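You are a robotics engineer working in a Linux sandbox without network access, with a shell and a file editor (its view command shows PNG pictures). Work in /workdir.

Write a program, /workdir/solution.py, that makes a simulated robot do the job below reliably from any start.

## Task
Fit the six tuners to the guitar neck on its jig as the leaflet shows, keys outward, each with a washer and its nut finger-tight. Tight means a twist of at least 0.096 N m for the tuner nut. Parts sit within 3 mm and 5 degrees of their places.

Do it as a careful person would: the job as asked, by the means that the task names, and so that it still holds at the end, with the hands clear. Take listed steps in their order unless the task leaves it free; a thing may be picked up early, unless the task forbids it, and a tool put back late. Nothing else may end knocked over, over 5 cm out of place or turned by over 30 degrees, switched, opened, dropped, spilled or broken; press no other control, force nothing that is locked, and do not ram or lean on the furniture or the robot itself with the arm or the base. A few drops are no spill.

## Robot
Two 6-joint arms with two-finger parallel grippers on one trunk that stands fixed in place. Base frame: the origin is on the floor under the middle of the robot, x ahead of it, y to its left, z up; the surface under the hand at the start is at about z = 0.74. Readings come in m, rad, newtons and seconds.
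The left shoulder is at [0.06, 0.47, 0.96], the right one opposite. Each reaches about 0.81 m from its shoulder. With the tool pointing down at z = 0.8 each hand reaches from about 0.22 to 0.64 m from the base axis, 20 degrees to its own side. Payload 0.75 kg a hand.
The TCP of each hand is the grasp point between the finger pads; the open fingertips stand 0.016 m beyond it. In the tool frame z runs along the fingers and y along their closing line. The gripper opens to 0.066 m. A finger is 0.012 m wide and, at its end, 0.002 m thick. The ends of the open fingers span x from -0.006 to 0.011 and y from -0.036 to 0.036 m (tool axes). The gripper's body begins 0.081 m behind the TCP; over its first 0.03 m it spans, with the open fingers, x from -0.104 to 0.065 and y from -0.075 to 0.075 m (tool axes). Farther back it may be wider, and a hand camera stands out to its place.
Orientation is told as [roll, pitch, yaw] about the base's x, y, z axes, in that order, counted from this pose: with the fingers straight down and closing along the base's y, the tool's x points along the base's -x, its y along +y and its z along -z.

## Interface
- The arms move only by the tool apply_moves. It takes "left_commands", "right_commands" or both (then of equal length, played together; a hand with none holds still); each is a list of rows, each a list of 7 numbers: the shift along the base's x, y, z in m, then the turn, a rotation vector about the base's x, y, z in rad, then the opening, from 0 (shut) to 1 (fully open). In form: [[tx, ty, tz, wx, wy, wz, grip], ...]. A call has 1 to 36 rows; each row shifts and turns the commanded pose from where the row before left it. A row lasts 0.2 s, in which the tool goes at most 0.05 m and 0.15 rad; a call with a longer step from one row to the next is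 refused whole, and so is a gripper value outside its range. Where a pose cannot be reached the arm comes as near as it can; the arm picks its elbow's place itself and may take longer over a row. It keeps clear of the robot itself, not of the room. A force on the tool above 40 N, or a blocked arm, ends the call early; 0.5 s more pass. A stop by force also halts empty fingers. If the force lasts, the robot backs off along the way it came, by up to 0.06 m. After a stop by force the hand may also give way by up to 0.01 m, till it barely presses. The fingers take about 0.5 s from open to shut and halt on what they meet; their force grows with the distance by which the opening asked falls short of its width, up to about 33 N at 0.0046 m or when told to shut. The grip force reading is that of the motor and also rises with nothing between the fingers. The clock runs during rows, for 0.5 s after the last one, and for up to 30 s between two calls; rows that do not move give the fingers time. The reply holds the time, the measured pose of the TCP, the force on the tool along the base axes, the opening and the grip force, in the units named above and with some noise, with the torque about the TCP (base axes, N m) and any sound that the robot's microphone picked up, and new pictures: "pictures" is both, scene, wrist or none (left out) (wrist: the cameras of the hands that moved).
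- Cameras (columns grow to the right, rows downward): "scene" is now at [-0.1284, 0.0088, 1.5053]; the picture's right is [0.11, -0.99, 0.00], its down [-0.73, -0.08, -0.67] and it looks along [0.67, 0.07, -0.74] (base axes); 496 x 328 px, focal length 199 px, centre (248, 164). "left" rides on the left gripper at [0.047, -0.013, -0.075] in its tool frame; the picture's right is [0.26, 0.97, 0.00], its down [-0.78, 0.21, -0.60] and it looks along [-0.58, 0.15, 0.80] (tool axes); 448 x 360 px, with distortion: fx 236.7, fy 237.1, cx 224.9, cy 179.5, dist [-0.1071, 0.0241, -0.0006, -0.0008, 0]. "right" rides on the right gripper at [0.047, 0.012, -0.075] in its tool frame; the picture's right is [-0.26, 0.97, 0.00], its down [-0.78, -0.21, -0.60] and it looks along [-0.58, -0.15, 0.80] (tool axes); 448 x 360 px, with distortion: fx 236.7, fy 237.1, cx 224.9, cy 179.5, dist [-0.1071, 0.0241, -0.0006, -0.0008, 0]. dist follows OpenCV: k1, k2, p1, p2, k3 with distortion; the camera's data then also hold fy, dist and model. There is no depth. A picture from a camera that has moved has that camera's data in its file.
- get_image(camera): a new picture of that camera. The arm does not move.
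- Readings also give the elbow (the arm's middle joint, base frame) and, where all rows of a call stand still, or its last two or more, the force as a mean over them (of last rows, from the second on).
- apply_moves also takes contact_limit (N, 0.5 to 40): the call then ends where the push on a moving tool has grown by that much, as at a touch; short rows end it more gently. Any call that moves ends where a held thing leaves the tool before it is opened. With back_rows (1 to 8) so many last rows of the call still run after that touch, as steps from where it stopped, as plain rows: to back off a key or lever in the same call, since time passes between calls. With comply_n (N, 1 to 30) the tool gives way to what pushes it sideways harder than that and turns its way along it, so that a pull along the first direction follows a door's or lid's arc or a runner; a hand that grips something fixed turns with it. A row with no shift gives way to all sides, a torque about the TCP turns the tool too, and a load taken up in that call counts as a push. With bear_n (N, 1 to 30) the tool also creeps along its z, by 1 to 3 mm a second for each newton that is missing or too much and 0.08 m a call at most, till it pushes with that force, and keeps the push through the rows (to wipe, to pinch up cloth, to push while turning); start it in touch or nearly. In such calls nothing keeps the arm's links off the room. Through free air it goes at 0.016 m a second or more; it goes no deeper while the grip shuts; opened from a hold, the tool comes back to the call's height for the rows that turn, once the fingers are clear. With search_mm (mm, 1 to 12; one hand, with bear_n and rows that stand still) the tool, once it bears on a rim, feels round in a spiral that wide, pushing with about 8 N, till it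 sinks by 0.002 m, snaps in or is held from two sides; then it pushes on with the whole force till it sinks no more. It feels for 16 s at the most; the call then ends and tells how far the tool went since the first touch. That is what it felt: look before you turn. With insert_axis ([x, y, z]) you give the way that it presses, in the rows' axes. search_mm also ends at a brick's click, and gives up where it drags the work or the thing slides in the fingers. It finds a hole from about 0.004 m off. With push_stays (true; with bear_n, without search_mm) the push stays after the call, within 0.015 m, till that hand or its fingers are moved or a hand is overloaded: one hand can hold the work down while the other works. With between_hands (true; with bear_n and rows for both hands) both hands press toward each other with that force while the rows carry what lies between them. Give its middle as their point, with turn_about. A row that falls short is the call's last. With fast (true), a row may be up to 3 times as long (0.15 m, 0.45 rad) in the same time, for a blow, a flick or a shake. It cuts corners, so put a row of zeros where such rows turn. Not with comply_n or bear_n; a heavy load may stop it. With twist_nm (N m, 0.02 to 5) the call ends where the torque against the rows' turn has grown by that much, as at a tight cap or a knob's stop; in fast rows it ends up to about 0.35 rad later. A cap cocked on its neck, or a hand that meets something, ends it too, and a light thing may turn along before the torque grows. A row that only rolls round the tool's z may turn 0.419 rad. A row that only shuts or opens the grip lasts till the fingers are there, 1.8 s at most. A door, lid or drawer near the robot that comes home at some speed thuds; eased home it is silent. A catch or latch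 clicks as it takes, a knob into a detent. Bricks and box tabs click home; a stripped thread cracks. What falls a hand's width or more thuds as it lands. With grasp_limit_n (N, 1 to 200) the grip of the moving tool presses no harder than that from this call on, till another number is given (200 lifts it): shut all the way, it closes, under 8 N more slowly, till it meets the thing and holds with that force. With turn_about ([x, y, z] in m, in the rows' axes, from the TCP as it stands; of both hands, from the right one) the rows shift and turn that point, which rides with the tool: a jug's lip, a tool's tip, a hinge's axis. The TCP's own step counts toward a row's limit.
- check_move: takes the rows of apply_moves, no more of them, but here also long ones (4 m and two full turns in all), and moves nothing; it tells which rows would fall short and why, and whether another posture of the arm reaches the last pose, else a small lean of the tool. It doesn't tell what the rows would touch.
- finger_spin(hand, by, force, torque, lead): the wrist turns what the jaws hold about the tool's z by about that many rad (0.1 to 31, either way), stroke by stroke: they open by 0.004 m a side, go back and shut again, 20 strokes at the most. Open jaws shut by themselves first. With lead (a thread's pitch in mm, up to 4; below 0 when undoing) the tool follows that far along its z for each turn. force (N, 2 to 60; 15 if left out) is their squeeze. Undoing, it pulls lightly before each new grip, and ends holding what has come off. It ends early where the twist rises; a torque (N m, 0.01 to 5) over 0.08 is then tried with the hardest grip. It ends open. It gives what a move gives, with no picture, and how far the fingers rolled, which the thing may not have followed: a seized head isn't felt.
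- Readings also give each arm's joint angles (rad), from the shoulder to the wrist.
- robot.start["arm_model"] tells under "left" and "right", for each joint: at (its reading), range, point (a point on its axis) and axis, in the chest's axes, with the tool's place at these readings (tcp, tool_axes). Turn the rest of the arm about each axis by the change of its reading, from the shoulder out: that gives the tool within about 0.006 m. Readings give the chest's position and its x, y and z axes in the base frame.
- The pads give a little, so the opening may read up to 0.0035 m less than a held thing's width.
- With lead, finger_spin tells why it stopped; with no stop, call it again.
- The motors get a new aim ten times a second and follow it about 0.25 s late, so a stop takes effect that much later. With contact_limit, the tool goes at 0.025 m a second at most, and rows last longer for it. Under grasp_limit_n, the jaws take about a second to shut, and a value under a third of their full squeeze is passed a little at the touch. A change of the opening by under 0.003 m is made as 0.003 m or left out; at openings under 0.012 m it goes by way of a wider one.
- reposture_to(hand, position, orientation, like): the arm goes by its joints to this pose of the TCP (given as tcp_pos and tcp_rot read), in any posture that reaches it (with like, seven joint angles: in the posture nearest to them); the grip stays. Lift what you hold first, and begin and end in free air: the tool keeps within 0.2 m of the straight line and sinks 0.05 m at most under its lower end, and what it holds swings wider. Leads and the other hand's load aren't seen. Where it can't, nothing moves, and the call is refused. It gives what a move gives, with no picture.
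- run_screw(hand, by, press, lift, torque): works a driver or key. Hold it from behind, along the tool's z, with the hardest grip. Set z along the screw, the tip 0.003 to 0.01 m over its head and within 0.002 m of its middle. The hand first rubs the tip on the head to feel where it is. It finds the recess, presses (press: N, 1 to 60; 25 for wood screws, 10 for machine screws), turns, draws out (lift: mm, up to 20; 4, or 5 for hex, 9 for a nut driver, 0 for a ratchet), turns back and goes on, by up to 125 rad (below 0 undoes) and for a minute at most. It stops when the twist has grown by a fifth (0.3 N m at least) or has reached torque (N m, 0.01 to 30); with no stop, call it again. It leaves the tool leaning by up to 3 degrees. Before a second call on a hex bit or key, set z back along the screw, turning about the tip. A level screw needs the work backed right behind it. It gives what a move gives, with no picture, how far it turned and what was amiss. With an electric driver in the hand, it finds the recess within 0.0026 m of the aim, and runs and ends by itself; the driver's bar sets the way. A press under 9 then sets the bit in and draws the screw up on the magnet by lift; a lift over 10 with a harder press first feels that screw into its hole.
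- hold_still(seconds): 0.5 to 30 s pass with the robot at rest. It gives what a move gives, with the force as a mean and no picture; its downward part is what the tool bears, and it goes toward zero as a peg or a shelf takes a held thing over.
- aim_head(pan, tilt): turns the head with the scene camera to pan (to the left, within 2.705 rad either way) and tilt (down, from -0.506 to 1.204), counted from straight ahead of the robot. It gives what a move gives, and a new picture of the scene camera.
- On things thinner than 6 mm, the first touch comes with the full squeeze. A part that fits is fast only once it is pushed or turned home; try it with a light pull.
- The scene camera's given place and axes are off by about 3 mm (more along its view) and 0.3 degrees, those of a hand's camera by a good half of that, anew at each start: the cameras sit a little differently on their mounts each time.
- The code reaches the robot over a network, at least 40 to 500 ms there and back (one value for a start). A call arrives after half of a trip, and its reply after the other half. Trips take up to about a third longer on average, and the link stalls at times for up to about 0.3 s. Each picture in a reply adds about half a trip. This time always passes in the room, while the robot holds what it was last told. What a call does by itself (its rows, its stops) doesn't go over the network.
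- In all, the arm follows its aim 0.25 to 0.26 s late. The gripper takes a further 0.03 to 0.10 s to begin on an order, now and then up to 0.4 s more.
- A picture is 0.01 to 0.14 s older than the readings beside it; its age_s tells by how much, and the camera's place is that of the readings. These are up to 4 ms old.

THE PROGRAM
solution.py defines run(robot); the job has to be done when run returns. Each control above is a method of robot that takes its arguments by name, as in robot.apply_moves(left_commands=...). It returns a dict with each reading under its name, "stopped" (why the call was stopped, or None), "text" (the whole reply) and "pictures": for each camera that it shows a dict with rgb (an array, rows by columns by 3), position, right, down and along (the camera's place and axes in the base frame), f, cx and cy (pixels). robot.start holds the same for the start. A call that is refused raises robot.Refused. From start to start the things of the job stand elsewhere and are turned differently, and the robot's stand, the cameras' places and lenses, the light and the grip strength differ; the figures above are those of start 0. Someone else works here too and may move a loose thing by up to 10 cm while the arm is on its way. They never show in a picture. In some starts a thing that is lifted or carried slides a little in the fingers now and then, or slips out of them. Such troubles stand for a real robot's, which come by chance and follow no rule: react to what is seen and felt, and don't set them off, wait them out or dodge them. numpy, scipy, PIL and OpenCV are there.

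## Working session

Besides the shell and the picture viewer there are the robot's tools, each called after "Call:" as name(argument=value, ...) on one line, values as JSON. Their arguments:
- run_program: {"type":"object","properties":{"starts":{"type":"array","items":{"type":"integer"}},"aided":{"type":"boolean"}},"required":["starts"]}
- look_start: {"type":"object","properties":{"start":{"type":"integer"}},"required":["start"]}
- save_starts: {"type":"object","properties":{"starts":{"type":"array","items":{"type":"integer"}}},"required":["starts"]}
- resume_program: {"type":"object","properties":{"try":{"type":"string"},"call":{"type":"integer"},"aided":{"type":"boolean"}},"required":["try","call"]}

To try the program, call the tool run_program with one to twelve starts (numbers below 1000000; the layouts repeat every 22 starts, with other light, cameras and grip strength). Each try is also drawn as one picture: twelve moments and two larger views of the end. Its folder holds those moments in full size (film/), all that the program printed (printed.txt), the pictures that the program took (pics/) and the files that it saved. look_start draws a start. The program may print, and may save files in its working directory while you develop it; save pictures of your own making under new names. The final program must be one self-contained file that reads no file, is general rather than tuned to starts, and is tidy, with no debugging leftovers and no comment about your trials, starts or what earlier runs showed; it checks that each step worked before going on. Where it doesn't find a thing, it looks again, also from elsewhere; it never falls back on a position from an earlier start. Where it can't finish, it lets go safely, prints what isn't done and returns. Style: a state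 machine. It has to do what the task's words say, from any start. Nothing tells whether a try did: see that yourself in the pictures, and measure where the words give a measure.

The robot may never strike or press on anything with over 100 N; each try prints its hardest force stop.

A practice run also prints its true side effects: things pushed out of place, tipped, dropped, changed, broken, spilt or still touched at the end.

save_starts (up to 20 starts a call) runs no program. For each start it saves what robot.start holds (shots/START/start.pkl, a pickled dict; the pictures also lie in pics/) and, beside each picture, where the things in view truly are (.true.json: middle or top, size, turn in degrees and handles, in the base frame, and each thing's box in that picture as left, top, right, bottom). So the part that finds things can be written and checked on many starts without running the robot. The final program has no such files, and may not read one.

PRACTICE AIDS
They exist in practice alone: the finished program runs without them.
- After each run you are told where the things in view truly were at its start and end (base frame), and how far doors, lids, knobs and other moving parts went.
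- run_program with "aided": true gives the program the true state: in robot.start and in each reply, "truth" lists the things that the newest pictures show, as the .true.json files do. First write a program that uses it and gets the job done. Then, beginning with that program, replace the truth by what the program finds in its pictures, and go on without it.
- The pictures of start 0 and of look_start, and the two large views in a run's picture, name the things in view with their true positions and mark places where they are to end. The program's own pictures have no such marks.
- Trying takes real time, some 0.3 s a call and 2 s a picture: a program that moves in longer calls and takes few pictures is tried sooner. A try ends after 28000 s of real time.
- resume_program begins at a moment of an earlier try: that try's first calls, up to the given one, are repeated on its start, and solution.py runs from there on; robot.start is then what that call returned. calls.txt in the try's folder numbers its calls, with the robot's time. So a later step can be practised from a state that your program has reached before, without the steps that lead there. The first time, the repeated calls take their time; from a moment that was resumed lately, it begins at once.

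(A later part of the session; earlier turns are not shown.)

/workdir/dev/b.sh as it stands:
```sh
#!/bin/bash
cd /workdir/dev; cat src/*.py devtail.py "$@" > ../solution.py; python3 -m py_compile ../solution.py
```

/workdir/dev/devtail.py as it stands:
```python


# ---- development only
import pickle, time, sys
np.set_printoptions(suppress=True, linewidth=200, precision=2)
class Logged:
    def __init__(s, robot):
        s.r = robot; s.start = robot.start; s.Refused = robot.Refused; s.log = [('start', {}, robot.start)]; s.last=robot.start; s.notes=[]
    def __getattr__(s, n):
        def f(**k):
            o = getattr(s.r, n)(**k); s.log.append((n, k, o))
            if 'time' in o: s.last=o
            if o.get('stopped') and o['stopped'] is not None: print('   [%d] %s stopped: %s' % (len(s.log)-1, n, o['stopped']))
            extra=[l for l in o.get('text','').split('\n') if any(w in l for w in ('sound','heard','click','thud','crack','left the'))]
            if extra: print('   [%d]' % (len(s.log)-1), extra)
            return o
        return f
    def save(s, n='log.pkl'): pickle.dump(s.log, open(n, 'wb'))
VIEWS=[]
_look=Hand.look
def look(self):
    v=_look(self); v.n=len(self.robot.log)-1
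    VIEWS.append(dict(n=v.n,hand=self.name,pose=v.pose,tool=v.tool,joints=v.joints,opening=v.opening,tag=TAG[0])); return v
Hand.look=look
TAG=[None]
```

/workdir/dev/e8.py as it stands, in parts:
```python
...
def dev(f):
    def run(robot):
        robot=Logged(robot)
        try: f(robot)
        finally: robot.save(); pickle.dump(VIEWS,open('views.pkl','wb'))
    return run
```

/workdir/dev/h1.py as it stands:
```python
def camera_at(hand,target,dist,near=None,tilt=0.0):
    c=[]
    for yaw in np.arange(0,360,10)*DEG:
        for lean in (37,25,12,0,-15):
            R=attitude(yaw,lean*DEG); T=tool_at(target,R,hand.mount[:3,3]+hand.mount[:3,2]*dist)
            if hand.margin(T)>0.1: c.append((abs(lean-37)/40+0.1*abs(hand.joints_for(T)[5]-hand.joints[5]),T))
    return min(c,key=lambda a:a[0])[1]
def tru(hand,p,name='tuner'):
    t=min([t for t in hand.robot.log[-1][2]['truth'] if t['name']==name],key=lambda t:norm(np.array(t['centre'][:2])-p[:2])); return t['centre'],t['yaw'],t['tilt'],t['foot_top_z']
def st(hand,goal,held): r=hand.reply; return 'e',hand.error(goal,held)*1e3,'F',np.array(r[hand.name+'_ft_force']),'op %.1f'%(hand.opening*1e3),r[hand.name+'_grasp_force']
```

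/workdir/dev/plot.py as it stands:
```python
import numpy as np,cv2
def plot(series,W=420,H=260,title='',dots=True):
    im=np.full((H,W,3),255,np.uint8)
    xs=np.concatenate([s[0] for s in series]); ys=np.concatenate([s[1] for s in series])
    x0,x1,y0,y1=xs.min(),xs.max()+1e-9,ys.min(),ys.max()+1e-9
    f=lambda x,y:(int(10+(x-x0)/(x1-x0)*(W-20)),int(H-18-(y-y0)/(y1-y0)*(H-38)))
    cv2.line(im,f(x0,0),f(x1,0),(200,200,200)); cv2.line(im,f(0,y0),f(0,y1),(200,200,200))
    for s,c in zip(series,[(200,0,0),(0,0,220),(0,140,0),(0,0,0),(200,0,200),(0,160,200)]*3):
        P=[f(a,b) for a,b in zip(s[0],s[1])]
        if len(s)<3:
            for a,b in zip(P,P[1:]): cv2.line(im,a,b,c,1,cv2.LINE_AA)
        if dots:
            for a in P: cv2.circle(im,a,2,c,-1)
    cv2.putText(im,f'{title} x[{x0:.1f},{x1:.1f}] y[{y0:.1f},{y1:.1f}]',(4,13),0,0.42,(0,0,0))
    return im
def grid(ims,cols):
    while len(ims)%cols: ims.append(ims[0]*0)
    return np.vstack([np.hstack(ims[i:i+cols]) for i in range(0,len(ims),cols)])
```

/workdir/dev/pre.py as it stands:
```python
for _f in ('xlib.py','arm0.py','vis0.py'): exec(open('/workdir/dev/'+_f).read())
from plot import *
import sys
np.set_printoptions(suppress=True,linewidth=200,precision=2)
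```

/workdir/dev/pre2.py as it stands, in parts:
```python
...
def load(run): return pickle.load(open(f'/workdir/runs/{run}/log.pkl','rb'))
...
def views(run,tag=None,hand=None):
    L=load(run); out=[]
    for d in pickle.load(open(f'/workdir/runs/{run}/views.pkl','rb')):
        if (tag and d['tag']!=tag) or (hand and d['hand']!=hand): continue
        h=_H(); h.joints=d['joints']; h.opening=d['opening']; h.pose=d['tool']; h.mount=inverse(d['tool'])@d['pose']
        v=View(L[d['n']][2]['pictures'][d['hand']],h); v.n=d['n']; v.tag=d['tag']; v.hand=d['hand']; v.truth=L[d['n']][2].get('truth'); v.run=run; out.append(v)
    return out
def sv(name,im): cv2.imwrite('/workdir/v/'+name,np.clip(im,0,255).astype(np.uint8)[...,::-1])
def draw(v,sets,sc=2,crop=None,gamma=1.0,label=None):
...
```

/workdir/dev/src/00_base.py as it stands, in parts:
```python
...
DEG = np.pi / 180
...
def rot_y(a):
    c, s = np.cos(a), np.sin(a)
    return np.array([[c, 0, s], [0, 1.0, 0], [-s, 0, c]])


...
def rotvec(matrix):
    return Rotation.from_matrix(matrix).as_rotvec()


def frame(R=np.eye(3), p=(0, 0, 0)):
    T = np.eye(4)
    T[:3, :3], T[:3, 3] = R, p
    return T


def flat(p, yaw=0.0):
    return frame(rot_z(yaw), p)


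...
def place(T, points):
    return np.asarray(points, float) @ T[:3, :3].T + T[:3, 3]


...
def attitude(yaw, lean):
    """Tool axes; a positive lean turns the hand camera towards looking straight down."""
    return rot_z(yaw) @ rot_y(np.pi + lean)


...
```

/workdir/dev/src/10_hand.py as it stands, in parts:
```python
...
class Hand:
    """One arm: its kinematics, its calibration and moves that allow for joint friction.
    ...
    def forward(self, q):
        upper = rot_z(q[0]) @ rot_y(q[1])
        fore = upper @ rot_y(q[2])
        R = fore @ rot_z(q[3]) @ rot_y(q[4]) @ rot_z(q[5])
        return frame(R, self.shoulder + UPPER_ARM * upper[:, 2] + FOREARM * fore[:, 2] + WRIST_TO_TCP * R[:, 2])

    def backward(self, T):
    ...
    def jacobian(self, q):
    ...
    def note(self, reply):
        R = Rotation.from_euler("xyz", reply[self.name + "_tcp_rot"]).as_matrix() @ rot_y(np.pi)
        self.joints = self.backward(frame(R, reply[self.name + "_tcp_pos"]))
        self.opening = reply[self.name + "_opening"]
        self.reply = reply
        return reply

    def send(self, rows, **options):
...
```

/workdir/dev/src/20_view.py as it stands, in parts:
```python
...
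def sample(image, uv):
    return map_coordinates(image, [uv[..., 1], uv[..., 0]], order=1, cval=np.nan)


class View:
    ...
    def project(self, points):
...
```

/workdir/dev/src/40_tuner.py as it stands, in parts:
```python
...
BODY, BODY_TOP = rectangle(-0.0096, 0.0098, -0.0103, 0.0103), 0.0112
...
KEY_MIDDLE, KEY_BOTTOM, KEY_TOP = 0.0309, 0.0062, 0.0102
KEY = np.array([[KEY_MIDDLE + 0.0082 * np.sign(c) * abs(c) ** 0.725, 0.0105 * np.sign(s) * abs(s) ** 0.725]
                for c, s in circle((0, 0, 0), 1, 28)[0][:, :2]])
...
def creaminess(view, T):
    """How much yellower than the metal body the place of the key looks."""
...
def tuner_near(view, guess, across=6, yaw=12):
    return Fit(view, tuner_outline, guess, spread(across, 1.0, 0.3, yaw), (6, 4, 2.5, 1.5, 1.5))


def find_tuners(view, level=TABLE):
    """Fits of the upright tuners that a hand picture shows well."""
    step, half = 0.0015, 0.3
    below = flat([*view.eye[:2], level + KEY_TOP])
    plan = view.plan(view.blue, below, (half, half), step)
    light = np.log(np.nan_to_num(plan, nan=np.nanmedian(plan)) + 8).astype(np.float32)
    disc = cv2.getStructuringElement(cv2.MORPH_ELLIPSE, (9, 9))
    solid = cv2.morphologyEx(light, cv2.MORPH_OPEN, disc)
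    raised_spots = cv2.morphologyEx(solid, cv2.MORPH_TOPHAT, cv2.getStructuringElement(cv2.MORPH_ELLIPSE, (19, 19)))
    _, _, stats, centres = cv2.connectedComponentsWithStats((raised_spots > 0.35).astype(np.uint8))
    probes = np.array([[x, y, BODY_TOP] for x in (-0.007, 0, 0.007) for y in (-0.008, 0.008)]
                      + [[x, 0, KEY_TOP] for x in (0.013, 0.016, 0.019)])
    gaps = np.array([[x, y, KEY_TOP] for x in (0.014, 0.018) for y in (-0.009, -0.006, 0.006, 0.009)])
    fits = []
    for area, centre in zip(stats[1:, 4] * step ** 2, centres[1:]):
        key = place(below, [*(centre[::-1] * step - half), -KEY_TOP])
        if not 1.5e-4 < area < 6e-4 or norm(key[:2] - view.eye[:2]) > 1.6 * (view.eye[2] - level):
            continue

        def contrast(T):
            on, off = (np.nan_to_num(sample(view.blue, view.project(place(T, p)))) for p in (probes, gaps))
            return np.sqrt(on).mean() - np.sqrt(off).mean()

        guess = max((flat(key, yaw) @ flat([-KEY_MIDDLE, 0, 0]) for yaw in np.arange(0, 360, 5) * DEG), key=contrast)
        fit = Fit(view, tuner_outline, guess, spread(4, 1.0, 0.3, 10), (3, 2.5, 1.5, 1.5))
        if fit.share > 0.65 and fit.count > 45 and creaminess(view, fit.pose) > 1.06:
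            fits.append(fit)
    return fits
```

```bash
cd /workdir/dev; cat > c9.py <<'E'
from pre2 import *
v=views('013_start7','find')[0]; T=flat([0.3855,-0.389,0.74],-7.4*DEG); f=tuner_near(v,T); print(f.count,f.share,creaminess(v,f.pose))
for p,z in(((KEY+[KEY_MIDDLE,0])/2,KEY_TOP),(BODY*.75,BODY_TOP),(BODY*3,0)): print([np.median(sample(v.rgb[...,k],v.project(place(T,np.c_[p,np.full(len(p),z)])))) for k in range(3)])
sv('t.png',draw(v,[],1))
E
python3 c9.py
```

```text
82 0.9213483146067416 1.0556887
[np.float32(254.72388), np.float32(254.84357), np.float32(205.91907)]
[np.float32(210.92618), np.float32(191.29015), np.float32(164.3988)]
[np.float32(101.56032), np.float32(91.59055), np.float32(81.48282)]
```

```bash
cd /workdir/dev; sed -i 's/fit.pose) > 1.06/fit.pose) > 1.0/' src/40_tuner.py; ./b.sh e8.py h1.py f2.py; cat > p.sh <<'E'
#!/bin/bash
cd /workdir/runs; d=$(ls -d [0-9]* | tail -1); echo $d; head -c ${1:-6000} $d/printed.txt
E
chmod +x p.sh; python3 - <<'E'
s=open('/workdir/dev/e8.py').read()
s=s.replace("        try: f(robot)\n","        out=sys.stdout; sys.stdout=open('out.txt','w',buffering=1)\n        try: f(robot)\n")
open('/workdir/dev/e8.py','w').write(s)
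E
sed -i 's#printed.txt#out.txt#' p.sh; ./b.sh e8.py h1.py f2.py
```

```text
(no output)
```

Call:
run_program(starts=[7], aided=true)

```text
start 7: the program ran to its end; ended at 460 s after 211 calls; force stops 0; side effects: nk tuner3 is still touched; picture: runs/014_start7/film.png
truly, at the start (base frame, m): guitar neck middle [0.248, 0.327, 0.754], turned -87.0 degrees; tuner middle [0.549, -0.098, 0.762], turned -51.0 degrees; fibre washer middle [0.427, -0.203, 0.761], turned -97.0 degrees; tuner middle [0.401, -0.385, 0.762], turned 83.0 degrees; fibre washer middle [0.461, -0.207, 0.761], turned -97.0 degrees; tuner middle [0.337, -0.317, 0.762], turned -59.0 degrees; fibre washer middle [0.495, -0.211, 0.761], turned -97.0 degrees; tuner middle [0.335, -0.176, 0.762], turned 41.0 degrees; fibre washer middle [0.423, -0.237, 0.761], turned -97.0 degrees; tuner middle [0.64, -0.169, 0.762], turned 9.0 degrees; fibre washer middle [0.457, -0.241, 0.761], turned -97.0 degrees; tuner middle [0.282, -0.406, 0.762], turned -30.0 degrees; tuner nut middle [0.419, -0.271, 0.763], turned -97.0 degrees; tuner nut middle [0.453, -0.275, 0.763], turned -97.0 degrees; tuner nut middle [0.487, -0.278, 0.763], turned -97.0 degrees; tuner nut middle [0.415, -0.304, 0.763], turned -97.0 degrees
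truly, at the end (base frame, m): guitar neck middle [0.248, 0.327, 0.754], turned -87.0 degrees; tuner middle [0.549, -0.098, 0.762], turned -51.0 degrees; fibre washer middle [0.427, -0.203, 0.761], turned -97.0 degrees; tuner middle [0.353, 0.003, 0.775], turned -92.0 degrees; fibre washer middle [0.461, -0.207, 0.761], turned -97.0 degrees; tuner middle [0.353, -0.033, 0.774], turned -104.0 degrees; fibre washer middle [0.495, -0.211, 0.761], turned -97.0 degrees; tuner middle [0.433, -0.033, 0.775], turned 86.0 degrees; fibre washer middle [0.423, -0.237, 0.761], turned -97.0 degrees; tuner middle [0.64, -0.169, 0.762], turned 9.0 degrees; tuner middle [0.282, -0.406, 0.762], turned -30.0 degrees; tuner nut middle [0.419, -0.271, 0.763], turned -97.0 degrees; tuner nut middle [0.415, -0.304, 0.763], turned -97.0 degrees; peg board middle [0.455, -0.258, 0.752], turned -97.0 degrees; tuner leaflet middle [0.7, 0.165, 0.873], turned -85.0 degrees; tail block middle [0.358, 0.895, 0.76], turned 0.0 degrees
```

```bash
/workdir/dev/p.sh 9000
```

```text
014_start7
plate [394.79 -40.17 757.  ] -0.42347167581084133 0.6497709210831523
seat 1 az -9.999999999999996
 held 51 0.75 [ 0.02 -0.89 -0.05] [0.55 0.5  1.96] (-89.0, 0)
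  from [-0.25 -1.24 -4.6 ] [ 1.08 -0.9   0.42]
   ['the right tool went since the first touch: [-0.0009, -0.0026, -0.0011]'] 18.1
   e [-1.07 -2.22 -1.89] F [ 8.6 14.8  6.1] op 8.1 22.5 ([0.354, 0.006, 0.777], -88.0, 2, [0.755, 0.799])
 held 53 0.79 [ 0.32 -0.44  0.94] [ 0.82 -0.23  2.55] (-87.0, 2)
  from [ 0.96 -1.28 -5.25] [ 0.68 -0.27  0.26]
   ['the right tool went since the first touch: [0.0004, 0.0007, -0.0017]'] 18.3
   e [-2.11 -5.97 -0.26] F [-10.7 -16.   11.1] op 8.1 22.5 ([0.355, 0.01, 0.778], -89.0, 0, [0.756, 0.799])
 held 52 0.78 [0.97 0.42 2.08] [-0.51 -1.87  0.15] (-89.0, 2)
  from [ 0.43  0.64 -4.24] [ 1.76 -1.37  0.28]
   [76] apply_moves stopped: stopped in row 3 (right hand): it sank and bears again, or is held from two sides; the commanded pose is now the measured one
   ['the right tool went since the first touch: [0.0006, 0.0, -0.0043]', 'stopped in row 3 (right hand): it sank and bears again, or is held from two sides; the commanded pose is now the measured one'] 8.6
   e [-0.52 -0.01  3.78] F [ 7.5 11.   2.7] op 8.1 22.8 ([0.354, 0.005, 0.774], -90.0, 3, [0.752, 0.797])
 held 54 0.79 [ 0.41 -0.26  1.08] [ 0.89 -1.15  1.5 ] (-89.0, 1)
  from [-0.43  0.47 -4.22] [-0.19  0.13 -0.06]
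   ['the right tool went since the first touch: [0.0006, 0.0009, -0.0017]'] 18.3
   e [-2.66 -4.49  2.03] F [ 1.1 10.9  8.9] op 8.1 23.3 ([0.355, 0.008, 0.778], -90.0, 1, [0.756, 0.8])
after ([0.353, 0.003, 0.775], -92.0, 13, [0.752, 0.799])
seat 2 az 180.0
 held 30 0.86 [-0.25  0.4   0.09] [-1.52  0.04 -0.72] (90.0, 1)
  from [-1.14  2.07 -6.07] [ 1.09 -1.05  0.14]
   ['the right tool went since the first touch: [-0.005, -0.0008, -0.005]'] 17.9
   e [ 1.35 -0.23  1.57] F [ -7.8 -10.7   9.6] op 8.1 23.3 ([0.43, -0.033, 0.779], 94.0, 15, [0.751, 0.806])
 held 6 0.17 [-0.01  0.54  0.01] [-0.24 -0.03  0.36] (90.0, 17)
  from [-0.65 -0.24 -5.35] [-0.47  0.67  0.08]
   ['the right tool went since the first touch: [0.0002, -0.0004, -0.0038]'] 18.7
   e [-5.26 -4.96  1.62] F [-11.4 -10.2  11.1] op 8.1 23.1 ([0.438, -0.032, 0.778], 80.0, 3, [0.755, 0.801])
 held 6 0.19 [ 1.27 -0.04  0.74] [ 0.14 -0.13 -1.03] (76.0, 1)
  from [ 0.58 -0.88 -4.87] [ 0.24 -0.01  0.04]
   ['the right tool went since the first touch: [-0.0013, -0.0027, -0.0001]'] 18.5
   e [-2.55 -3.91  1.28] F [3.7 5.5 6.5] op 8.1 23.1 ([0.435, -0.034, 0.778], 79.0, 2, [0.755, 0.8])
 held 6 0.19 [1.17 0.18 0.72] [-0.04  0.26 -1.18] (76.0, 2)
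  from [ 0.39 -0.11 -4.58] [ 0.39 -0.33 -0.08]
   ['the right tool went since the first touch: [-0.0012, -0.0021, -0.0002]'] 18.5
   e [-1.45 -1.67  1.72] F [6.6 7.4 8.5] op 8.1 23.2 ([0.434, -0.036, 0.778], 78.0, 2, [0.755, 0.8])
after ([0.433, -0.033, 0.775], 86.0, 16, [0.751, 0.799])
seat 3 az -7.016709298534876e-15
 held 56 0.84 [-0.13  0.26  0.35] [ 0.34  0.98 -0.3 ] (-89.0, 0)
  from [ 0.74  0.46 -5.08] [ 0.95 -0.47  0.  ]
   [174] apply_moves stopped: stopped in row 3 (right hand): it sank and bears again, or is held from two sides; the commanded pose is now the measured one
   ['the right tool went since the first touch: [-0.0006, -0.0014, -0.0038]', 'stopped in row 3 (right hand): it sank and bears again, or is held from two sides; the commanded pose is now the measured one'] 12.5
   e [-0.2  -0.19  1.61] F [ 7.  10.1  1.6] op 8.1 22.8 ([0.353, -0.034, 0.773], -90.0, 1, [0.751, 0.795])
 held 55 0.83 [-0.31  0.23  0.29] [ 0.2   0.53 -0.75] (-90.0, 1)
  from [ 0.89  0.66 -4.97] [ 0.06  0.17 -0.18]
   ['the right tool went since the first touch: [0.0026, 0.0006, -0.0022]'] 17.9
   e [-5.01 -4.3  -0.43] F [6.1 6.9 9.6] op 8.1 22.7 ([0.358, -0.027, 0.777], -101.0, 1, [0.755, 0.799])
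 held 15 0.22 [ 0.16 -0.43  0.73] [ 0.21 -0.36 -1.61] (-99.0, 2)
  from [-0.41  0.91 -4.35] [-0.29  0.36  0.38]
   ['the right tool went since the first touch: [-0.0004, -0.0016, -0.0013]'] 18.3
   e [-3.27 -2.47  1.25] F [5.4 9.8 9.3] op 8.1 22.0 ([0.356, -0.029, 0.777], -104.0, 4, [0.754, 0.8])
 held 11 0.17 [-0.46 -0.18  0.49] [-0.14 -0.64 -3.9 ] (-104.0, 1)
  from [ 0.08 -1.79 -4.52] [-0.15 -0.05 -0.03]
   ['the right tool went since the first touch: [0.0006, -0.0018, -0.0005]'] 18.6
   e [-4.58 -5.3   1.7 ] F [ 6.8 13.   7. ] op 8.1 23.0 ([0.358, -0.027, 0.777], -102.0, 2, [0.755, 0.8])
after ([0.353, -0.033, 0.774], -104.0, 16, [0.746, 0.802])
```

```bash
cd /workdir/dev; ls ../runs; for f in e6.py e7.py a12.py; do echo "## $f"; cat $f | cut -c1-260; done
```

```text
002_start1
003_start0
004_start0
004_start1
005_start11
005_start7
006_start12
007_start12
008_start12
009_start12
010_start12
010_start2
011_start7
012_start7
013_start7
014_start7
## e6.py
def run(robot):
    x=X(robot); h='right'
    try:
        p0=np.array([0.58,-0.47,0.86]); 
        x.call('reposture_to',hand=h,position=list(p0),orientation=[0,0,0])
        def seg(n,f,**k):
            for i in range(n):
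                x.call('apply_moves',right_commands=f(i),**k); x.log[-1][1]['j']=1
        seg(30,lambda i:[[0,0,0,0,0,0,1]])
        seg(30,lambda i:[[0,1e-6,0,0,0,0,1]])
        seg(30,lambda i:[[0,2e-4*(-1)**i,0,0,0,0,1]])
        seg(30,lambda i:[[0,2e-3*(-1)**i,0,0,0,0,1]])
        seg(60,lambda i:[[-3e-4,0,0,0,0,0,1]])
        seg(60,lambda i:[[3e-4,0,0,0,0,0,1]],contact_limit=30)
        seg(60,lambda i:[[-3e-4,0,0,0,0,0,1]],comply_n=30)
        seg(40,lambda i:[[0,0,-1e-3,0,0,0,1]])
    finally:
        x.save()
## e7.py
def run(robot):
    x=X(robot); rng=np.random.default_rng(3)
    try:
        for g,(p0,psi,pit) in enumerate((([0.42,-0.1,0.83],0,0),([0.45,0.03,0.83],-1.9,0.6),([0.3,-0.35,0.83],0.5,0.2),([0.5,-0.3,0.83],1.9,0.3))):
            p0=np.array(p0); m=np.array([1,-1,1])
            for h in ('right','left'):
                pp=p0 if h=='right' else p0*m*[1,1,1]+[0,0.1,0]*np.array(g==1); ps=psi if h=='right' else -psi
                if h=='left' and g<2: pp=np.array([0.42,0.3,0.85]) if g else np.array([0.3,0.2,0.85])
                x.call('reposture_to',hand=h,position=list(map(float,pp)),orientation=[0,pit,ps])
            c=np.zeros(3); v=np.zeros(3)
            for i in range(90):
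                if i%6==0: v=(rng.uniform(-0.011,0.011,3)*[0.6,0.6,1.2]-c)/6
                d=v+rng.normal(0,0.0004,3); c+=d; r=[[*map(float,d),0,0,0,1]]
                x.call('apply_moves',right_commands=r,left_commands=r); x.log[-1][1]['g']=g
    finally:
        x.save()
## a12.py
exec(open('pre.py').read())
def jac(h,q):
    p,R=fk(h,q); J=[]
    for e in np.eye(6):
        a,B=fk(h,q+1e-6*e); J.append(np.r_[a-p,rv(B@R.T)]/1e-6)
    return np.array(J).T
for run in sys.argv[1:]:
  L=load(run)
  for h in('right','left'):
    for g in range(4):
        E=[(k,o) for n,k,o in L if k.get('g')==g]; P=np.array([o[h+'_tcp_pos'] for k,o in E]); U=np.array([k[h+'_commands'][0][:3] for k,o in E])
        Q=np.array([ik(h,np.array(o[h+'_tcp_pos']),rpy2R(o[h+'_tcp_rot']))[0] for k,o in E]); Js=[jac(h,q) for q in Q]
        dqc=np.array([np.linalg.solve(Js[i-1],np.r_[U[i],0,0,0]) for i in range(1,len(E))]); dq=np.diff(Q,axis=0); dP=np.diff(P,axis=0)
        def res(x):
            D=np.abs(x[:6]); s=np.zeros(6); out=[]
            for i in range(len(dq)):
                u=s+dqc[i]; mv=u-np.clip(u,-D,D); mv=mv+x[6:12]*(u-mv)
                out.append(np.r_[Js[i][:3]@mv-dP[i],(mv-dq[i])*0.05]); s=np.clip(u-(x[12]*dq[i]+(1-x[12])*mv),-D*1.0,D*1.0)
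            return np.array(out[8:]).ravel()*1e3
        x0=np.r_[.004,.013,.007,.002,.003,.005,[0.03]*6,0.3]
        r=least_squares(lambda x:np.r_[res(x),(x-x0)[6:]*3],x0,x_scale=np.r_[[.002]*6,[.05]*6,.2],diff_step=0.03,max_nfev=15); e=res(r.x).reshape(-1,9)[:,:3]; az=Q[0,0]
        print(run,h[0],g,Q[0].round(1),'D',np.abs(r.x[:6]*1e3).round(1),'creep',r.x[6:12].round(2),round(r.x[12],1),'err rtz',(e@Rz(az)).std(0))
```

```bash
cd /workdir/dev; cat > f3.py <<'E'
@dev
def run(robot):
    hand=Hand(robot,'right'); T=frame(attitude(-100*DEG,0),[0.42,-0.08,0.83])
    rpy=Rotation.from_matrix(T[:3,:3]@rot_y(np.pi).T).as_euler('xyz')
    hand.note(robot.reposture_to(hand='right',position=list(T[:3,3]),orientation=list(rpy)))
    aim=hand.backward(T); D=[]
    for j,dl in((4,0.0005),(3,0.0005),(0,0.001),(1,0.002),(2,0.001)):
        for s in [1]*20+[-1]*30+[1]*10:
            A=hand.forward(aim); aim=aim.copy(); aim[j]+=s*dl; B=hand.forward(aim)
            r=hand.send([[*(B-A)[:3,3],*rotvec(B[:3,:3]@A[:3,:3].T),1]])
            D.append(np.r_[aim,hand.joints,hand.jacobian(hand.joints).T@np.r_[r['right_ft_force'],r['right_moment']]])
    pickle.dump(np.array(D),open('D.pkl','wb'))
E
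./b.sh e8.py h1.py f3.py
```

```text
(no output)
```

Call:
run_program(starts=[7], aided=true)

```text
start 7: the program ran to its end; ended at 270 s after 301 calls; force stops 0; side effects: none; picture: runs/015_start7/film.png
truly, at the start (base frame, m): guitar neck middle [0.248, 0.327, 0.754], turned -87.0 degrees; tuner middle [0.549, -0.098, 0.762], turned -51.0 degrees; fibre washer middle [0.427, -0.203, 0.761], turned -97.0 degrees; tuner middle [0.401, -0.385, 0.762], turned 83.0 degrees; fibre washer middle [0.461, -0.207, 0.761], turned -97.0 degrees; tuner middle [0.337, -0.317, 0.762], turned -59.0 degrees; fibre washer middle [0.495, -0.211, 0.761], turned -97.0 degrees; tuner middle [0.335, -0.176, 0.762], turned 41.0 degrees; fibre washer middle [0.423, -0.237, 0.761], turned -97.0 degrees; tuner middle [0.64, -0.169, 0.762], turned 9.0 degrees; fibre washer middle [0.457, -0.241, 0.761], turned -97.0 degrees; tuner middle [0.282, -0.406, 0.762], turned -30.0 degrees; tuner nut middle [0.419, -0.271, 0.763], turned -97.0 degrees; tuner nut middle [0.453, -0.275, 0.763], turned -97.0 degrees; tuner nut middle [0.487, -0.278, 0.763], turned -97.0 degrees; tuner nut middle [0.415, -0.304, 0.763], turned -97.0 degrees
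truly, at the end (base frame, m): guitar neck middle [0.248, 0.327, 0.754], turned -87.0 degrees; tuner middle [0.549, -0.098, 0.762], turned -51.0 degrees; fibre washer middle [0.427, -0.203, 0.761], turned -97.0 degrees; tuner middle [0.401, -0.385, 0.762], turned 83.0 degrees; fibre washer middle [0.461, -0.207, 0.761], turned -97.0 degrees; tuner middle [0.337, -0.317, 0.762], turned -59.0 degrees; tuner middle [0.335, -0.176, 0.762], turned 41.0 degrees; fibre washer middle [0.423, -0.237, 0.761], turned -97.0 degrees; fibre washer middle [0.457, -0.241, 0.761], turned -97.0 degrees; tuner middle [0.282, -0.406, 0.762], turned -30.0 degrees; tuner nut middle [0.419, -0.271, 0.763], turned -97.0 degrees; tuner nut middle [0.453, -0.275, 0.763], turned -97.0 degrees; tuner nut middle [0.487, -0.278, 0.763], turned -97.0 degrees; tuner nut middle [0.415, -0.304, 0.763], turned -97.0 degrees; tuner nut middle [0.449, -0.308, 0.763], turned -97.0 degrees; tuner nut middle [0.483, -0.312, 0.763], turned -97.0 degrees
```

```bash
cd /workdir/dev; cat > c10.py <<'E'
from pre2 import *
D=pickle.load(open(sorted(glob.glob('/workdir/runs/*/D.pkl'))[-1],'rb')); n=np.arange(len(D))
sv('t.png',grid([plot([(n,(D[:,j]-D[0,j])*1e3,0),(n,(D[:,6+j]-D[0,6+j])*1e3,0)],800,300,f'j{j}',False) for j in range(6)],2))
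E
python3 c10.py
```

```text
(no output)
```

View /workdir/v/t.png

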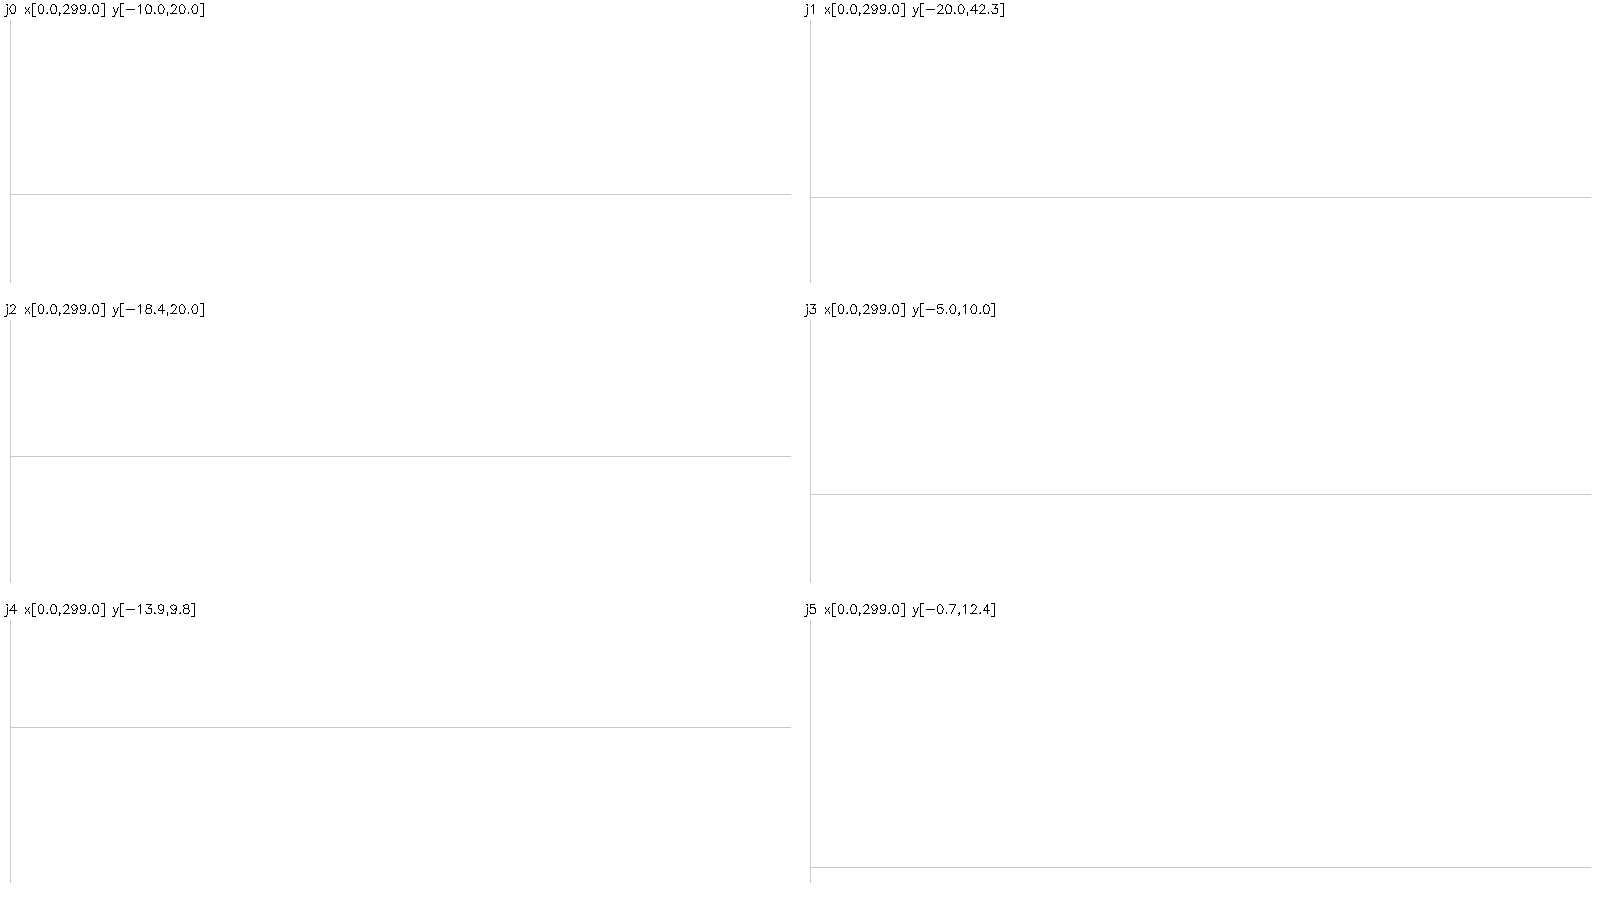

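```bash
cd /workdir/dev; sed -i 's/\*1e3,0)/*1e3)/g; s/800,300/700,220/' c10.py; python3 c10.py
```

```text
(no output)
```

View /workdir/v/t.png

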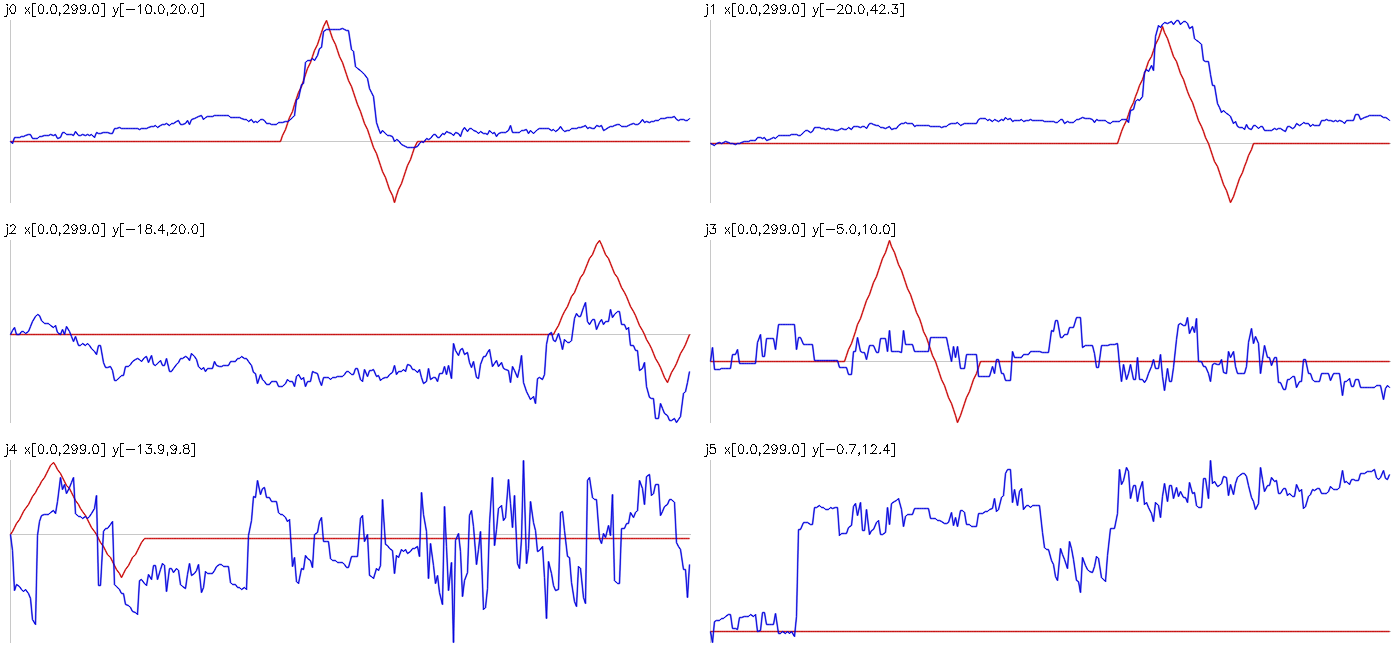

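```bash
cd /workdir/dev; cat > c10.py <<'E'
from pre2 import *
run=sorted(glob.glob('/workdir/runs/*/D.pkl'))[-1].split('/')[-2]
D=pickle.load(open(f'/workdir/runs/{run}/D.pkl','rb')); n=np.arange(len(D)); L=load(run)
class R: start=L[0][2]
h=Hand(R,'right')
A=[h.forward(d[:6]) for d in D]; B=[h.forward(d[6:12]) for d in D]
a=np.array([np.r_[T[:3,3]-A[0][:3,3],rotvec(T[:3,:3]@A[0][:3,:3].T)] for T in A])*1e3; b=np.array([np.r_[T[:3,3]-A[0][:3,3],rotvec(T[:3,:3]@A[0][:3,:3].T)] for T in B])*1e3
sv('t.png',grid([plot([(n,a[:,j]),(n,b[:,j])],800,220,'x y z wx wy wz'.split()[j],False) for j in (0,3,1,4,2,5)],2))
print(L[5][2]['text']); print(L[5][2]['right_tcp_rot'],L[5][2]['right_tcp_pos'],L[5][1])
E
python3 c10.py
```

```text
time: 6.0
left_tcp_pos: [0.2812, 0.0695, 1.0733]
left_tcp_rot: [0.019, 0.012, -0.002]
left_ft_force: [1.2, -1.3, 0.8]
left_moment: [0.05, 0.05, -0.04]
left_opening: 0.066
left_grasp_force: 0.0
left_joint angles: [1.066, 0.384, 0.0, 0.995, 0.002, 1.785, 1.063]
left_elbow: [0.1409, 0.323, 1.2158]
right_tcp_pos: [0.4173, -0.0849, 0.8197]
right_tcp_rot: [-0.012, -0.018, -1.74]
right_ft_force: [-2.3, -1.1, 1.7]
right_moment: [-0.14, 0.06, 0.13]
right_opening: 0.066
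right_grasp_force: 0.0
right_joint angles: [0.822, 0.773, 0.0, 1.187, 0.002, 1.203, 2.56]
right_elbow: [0.232, -0.2849, 1.1328]
right joints allow a turn about the tool's z of: [0.349, -5.585]
chest position: [-0.0001, 0.0001, 0.9601]
chest axes: [[1.0, 0.0, 0.0], [0.0, 1.0, 0.0], [0.0, 0.0, 1.0]]
head pan, tilt: [0.175, 0.913]
[-0.012, -0.018, -1.74] [0.4173, -0.0849, 0.8197] {'right_commands': [[-6.774569573519962e-05, -7.335197658193959e-05, 1.7473740898665824e-07, -0.0003673114154551205, 0.000339237857669639, -4.16200442410273e-17, 1.0]]}
```

View /workdir/v/t.png

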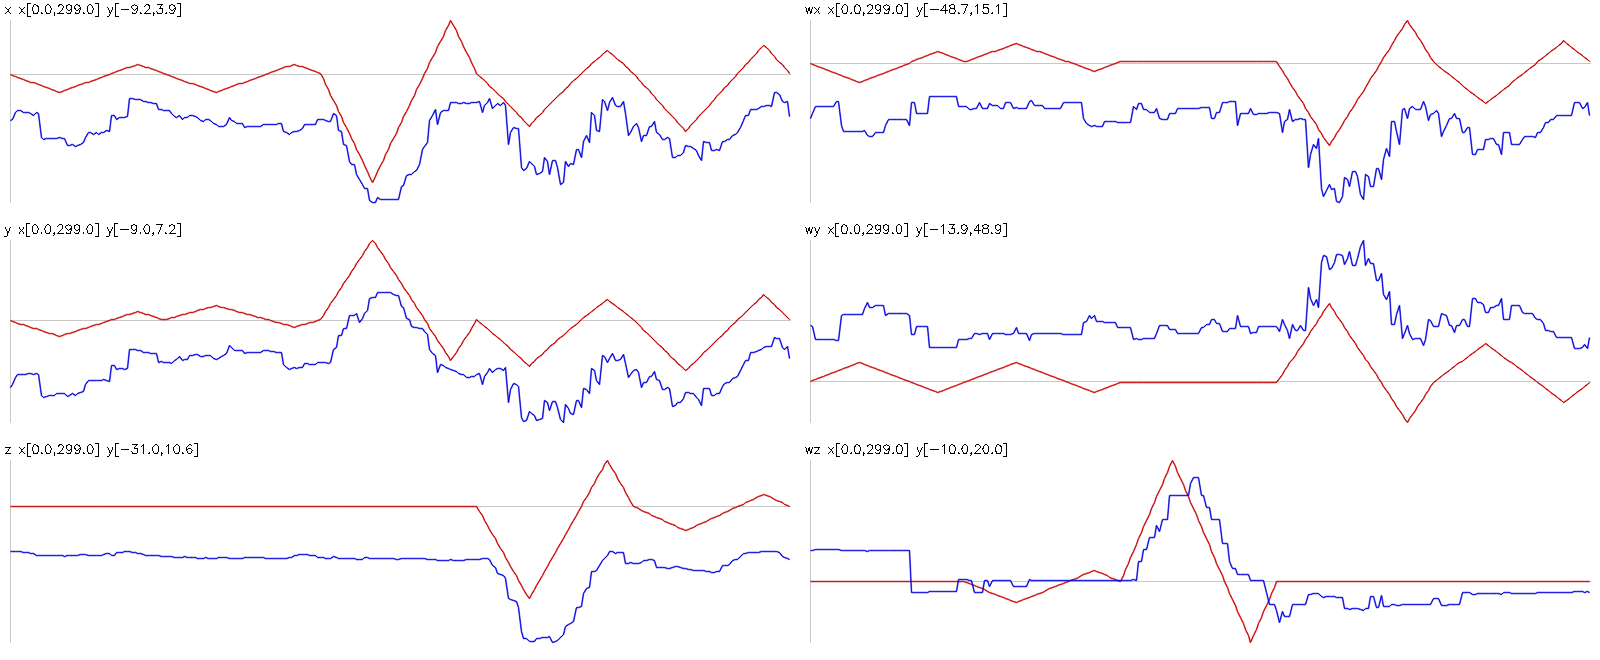

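```bash
cd /workdir/dev; cat > c11.py <<'E'
from pre2 import *
run=sorted(glob.glob('/workdir/runs/*/D.pkl'))[-1].split('/')[-2]
D=pickle.load(open(f'/workdir/runs/{run}/D.pkl','rb')); L=load(run)[2:]
t=np.array([l[2]['time'] for l in L])
for i in list(range(0,14))+list(range(34,42))+list(range(186,204)):
    print(i,round(t[i]-t[i-1],2),((D[i,:6]-D[i,6:12])*1e3).round(1),((D[i,6:12]-D[i-1,6:12])*1e3).round(1),D[i,12:].round(2))
E
python3 c11.py
```

```text
0 -267.0 [  3.3 -10.7 -16.4  -0.8  -0.3   8.8] [ -3.7  -7.8   7.8   2.1   3.9 -11.4] [-0.92  1.04  3.9  -0.45  2.86 -0.11]
1 0.9 [  3.6 -10.3 -17.3  -2.    2.2   9.5] [-0.3 -0.4  0.8  1.2 -2.  -0.7] [-0.12  1.13  3.72 -0.23  2.68 -0.15]
2 0.9 [  2.7 -10.1 -17.9  -0.2   7.9   8. ] [ 0.9 -0.2  0.6 -1.8 -5.2  1.5] [-0.45  0.38  1.5  -0.28  1.16 -0.12]
3 0.9 [  2.6 -10.9 -16.4  -0.2   7.7   7.9] [ 0.1  0.8 -1.5  0.   0.7  0.1] [ 0.62 -0.42  0.42  0.08  0.62 -0.13]
4 0.9 [  2.6 -11.  -16.5  -0.2   8.4   7.9] [ 0.   0.1  0.1  0.  -0.2 -0. ] [-0.08 -0.61  0.29 -0.17  0.59 -0.1 ]
5 0.9 [  2.5 -10.9 -17.1  -0.2   9.3   7.8] [ 0.1 -0.1  0.5  0.  -0.4  0.1] [ 0.26 -0.69  0.33 -0.03  0.64 -0.13]
6 0.8 [  2.5 -11.1 -17.1  -0.2  10.1   7.8] [ 0.   0.1  0.1  0.  -0.2 -0. ] [-0.15 -0.34  0.36 -0.17  0.52 -0.11]
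7 0.9 [  2.4 -11.3 -16.6  -0.2  10.3   7.7] [ 0.1  0.3 -0.5  0.   0.2  0.1] [-0.44 -0.81 -0.9  -0.31 -0.31 -0.12]
8 0.9 [  2.2 -11.2 -17.2  -0.2  11.3   7.5] [ 0.1 -0.1  0.5  0.  -0.4  0.1] [-0.23 -0.76 -0.82 -0.22 -0.29 -0.11]
9 0.9 [  2.2 -10.9 -18.2  -0.2  12.5   7.5] [ 0.  -0.4  1.   0.  -0.7  0. ] [ 0.22 -0.91 -1.   -0.01 -0.41 -0.12]
10 0.9 [  2.8 -10.9 -19.3  -1.4  15.7   8.5] [-0.6 -0.   1.1  1.2 -2.7 -1. ] [ 0.06 -1.23 -2.25 -0.05 -1.26 -0.05]
11 0.9 [  2.8 -10.5 -20.3  -1.4  16.9   8.5] [ 0.  -0.4  1.   0.  -0.7  0. ] [-0.02 -0.66 -1.95 -0.1  -1.31 -0.07]
12 0.9 [  2.9 -10.6 -20.7  -1.8   5.7   8.6] [-0.1  0.1  0.4  0.4 11.7 -0.1] [ 0.1   0.86  2.74 -0.04  1.85 -0.02]
13 0.9 [  2.4 -10.8 -20.4  -0.6   4.4   7.7] [ 0.4  0.2 -0.3 -1.2  1.8  0.9] [-0.82  1.06  3.07 -0.38  2.   -0.04]
34 0.9 [  2.2 -13.4 -14.6  -3.9  -0.5   8.7] [ 0.1 -0.2  0.5  0.  -0.2  0.1] [-0.11  0.94  3.32 -0.05  2.28 -0.02]
35 0.9 [  2.3 -13.7 -14.2  -3.9  -1.2   8.8] [-0.1  0.2 -0.5 -0.   0.2 -0.1] [-0.07  1.55  3.47 -0.01  2.15 -0.03]
36 0.9 [  2.2 -13.8 -13.6  -3.9  -2.2   8.7] [ 0.1  0.1 -0.6  0.   0.5  0.1] [-0.06  1.33  3.09 -0.02  1.93 -0.03]
37 0.9 [  2.6 -13.7 -13.   -3.9  -3.3   9.1] [-0.4 -0.1 -0.6 -0.   0.7 -0.4] [-0.26  0.78  2.78 -0.04  1.95  0.02]
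38 0.9 [  1.9 -13.9 -12.4  -1.8  -5.4   7.6] [ 0.7  0.2 -0.7 -2.   1.6  1.5] [-0.35  1.47  3.45 -0.11  2.19 -0.01]
39 0.9 [  2.1 -13.6 -14.1  -2.8   5.8   1.3] [ -0.2  -0.3   1.7   1.  -11.8   6.3] [-0.23 -0.49 -0.11 -0.06  0.18 -0.06]
40 0.9 [  2.1 -13.6 -14.1  -2.8   5.3   1.3] [0. 0. 0. 0. 0. 0.] [ 0.48 -0.04  0.9   0.16  0.77 -0.07]
41 0.9 [  1.9 -14.6 -10.5  -2.2  -2.2   0.9] [ 0.2  1.  -3.6 -0.5  7.1  0.5] [-0.18  1.63  4.29 -0.03  2.76 -0.08]
186 0.9 [ 2.2 -8.6 -7.5  0.7  3.1 -1.8] [ 0.5  0.5  0.5 -1.2 -2.9  1. ] [-0.05 -0.75  0.43 -0.02  0.76  0.08]
187 0.9 [ 2.2 -9.  -7.4  0.7  5.6 -1.8] [-0.   2.5 -0.  -0.  -2.4 -0. ] [-0.33 -1.4  -0.25 -0.28  0.41 -0.08]
188 0.9 [ 2.7 -7.9 -6.6 -1.1  4.4 -0.7] [-0.5  0.8 -0.9  1.8  1.1 -1.1] [ 0.02 -0.74  0.36 -0.12  0.6  -0.07]
189 0.8 [ 2.6 -5.4 -8.3  0.7  6.7 -1.4] [ 0.1 -0.5  1.7 -1.8 -2.3  0.7] [-0.05 -1.68 -0.87 -0.14  0.06 -0.07]
190 0.9 [ 2.  -4.9 -8.2  0.7  8.2 -2.1] [ 0.7  1.5 -0.   0.  -1.5  0.7] [-0.24 -2.53 -1.89 -0.16 -0.39 -0.04]
191 0.9 [  2.1 -11.1  -9.8   0.9  -4.5  -0.4] [-0.1  8.2  1.5 -0.2 12.8 -1.7] [-0.07  0.5   2.43 -0.09  1.88 -0.05]
192 0.9 [  1.8 -10.2  -8.1   0.7   0.7  -0.6] [ 0.4  1.2 -1.7  0.2 -5.3  0.2] [-0.18 -1.03 -0.45 -0.08  0.14  0.  ]
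193 0.9 [ 1.8 -7.6 -9.9  0.2  6.4 -0.2] [-0.1 -0.6  1.8  0.5 -5.6 -0.4] [-0.14 -1.1  -0.56 -0.14  0.06 -0.08]
194 0.9 [ 2.1 -7.4 -7.2 -0.4  2.7  0.2] [-0.2  1.8 -2.7  0.6  3.7 -0.4] [ 0.22 -1.28 -0.57  0.03  0.16 -0.03]
195 0.9 [  2.4  -3.9 -14.6  -1.   13.1   0.7] [ -0.3  -1.5   7.4   0.5 -10.4  -0.6] [-0.52 -2.11 -1.58 -0.26 -0.35 -0.04]
196 0.9 [  1.8 -13.5 -13.1  -0.2  -0.2  -0.6] [ 0.5 11.6 -1.5 -0.7 13.3  1.3] [-0.18  0.9   3.67 -0.11  2.62 -0.03]
197 0.9 [  2.1 -15.3 -12.   -0.3  -1.   -0.4] [-0.3  3.8 -1.1  0.1  0.9 -0.2] [-0.18  1.08  3.65 -0.09  2.54 -0.01]
198 0.9 [  2.5 -12.6 -13.3  -1.4   1.3   0.5] [-0.4 -0.7  1.3  1.1 -2.3 -0.9] [-0.1   0.9   3.58 -0.04  2.63 -0.02]
199 0.8 [  1.5 -11.5 -13.6   0.4   7.1  -1.1] [ 1.   0.9  0.3 -1.8 -5.9  1.5] [ 0.51 -0.3   0.13  0.18  0.32 -0.01]
200 0.9 [  1.1 -14.4 -12.4   1.5   5.1  -2. ] [ 0.4  0.9 -1.3 -1.1  2.1  0.9] [-0.2   0.32  2.65 -0.13  2.   -0.03]
201 0.9 [  1.7 -16.  -12.8  -0.2   4.   -0.7] [-0.6 -0.4  0.4  1.8  1.  -1.2] [-0.19  0.08  1.89 -0.11  1.45 -0.02]
202 0.9 [  1.1 -18.1 -10.6   0.8  -3.3  -1.8] [ 0.6  0.1 -2.2 -1.   7.4  1.1] [-0.06  1.32  3.28 -0.06  2.07 -0.05]
203 0.9 [  1.1 -20.5  -9.5   0.8  -4.   -1.8] [-0.   0.3 -1.  -0.   0.7 -0. ] [-0.24  1.2   2.38 -0.03  1.44  0.02]
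```

```bash
cd /workdir/dev; cat > f3.py <<'E'
@dev
def run(robot):
    hand=Hand(robot,'right'); T=frame(attitude(0,-0.2),[0.55,-0.47,0.85])
    rpy=Rotation.from_matrix(T[:3,:3]@rot_y(np.pi).T).as_euler('xyz')
    hand.note(robot.reposture_to(hand='right',position=list(T[:3,3]),orientation=list(rpy)))
    aim=hand.backward(T); D=[]
    for j,dl in((4,0.001),(3,0.001),(5,0.001)):
        for s in [1]*55+[-1]*55:
            A=hand.forward(aim); aim=aim.copy(); aim[j]+=s*dl; B=hand.forward(aim)
            r=hand.send([[*(B-A)[:3,3],*rotvec(B[:3,:3]@A[:3,:3].T),1]])
            D.append(np.r_[aim,np.array(r['right_joint angles'] if 'right_joint angles' in r else r['right_joint_angles'])[[0,1,3,4,5,6]],r['right_ft_force'],r['right_moment']])
    pickle.dump(np.array(D),open('D.pkl','wb'))
E
./b.sh e8.py h1.py f3.py; cat > c10.py <<'E'
from pre2 import *
D=pickle.load(open(sorted(glob.glob('/workdir/runs/*/D.pkl'))[-1],'rb')); n=np.arange(len(D))
sv('t.png',grid([plot([(n,(D[:,j]-D[0,j])*1e3),(n,(D[:,6+j]-D[0,6+j])*1e3)],750,260,f'j{j}',False) for j in range(6)],2))
E
```

```text
(no output)
```

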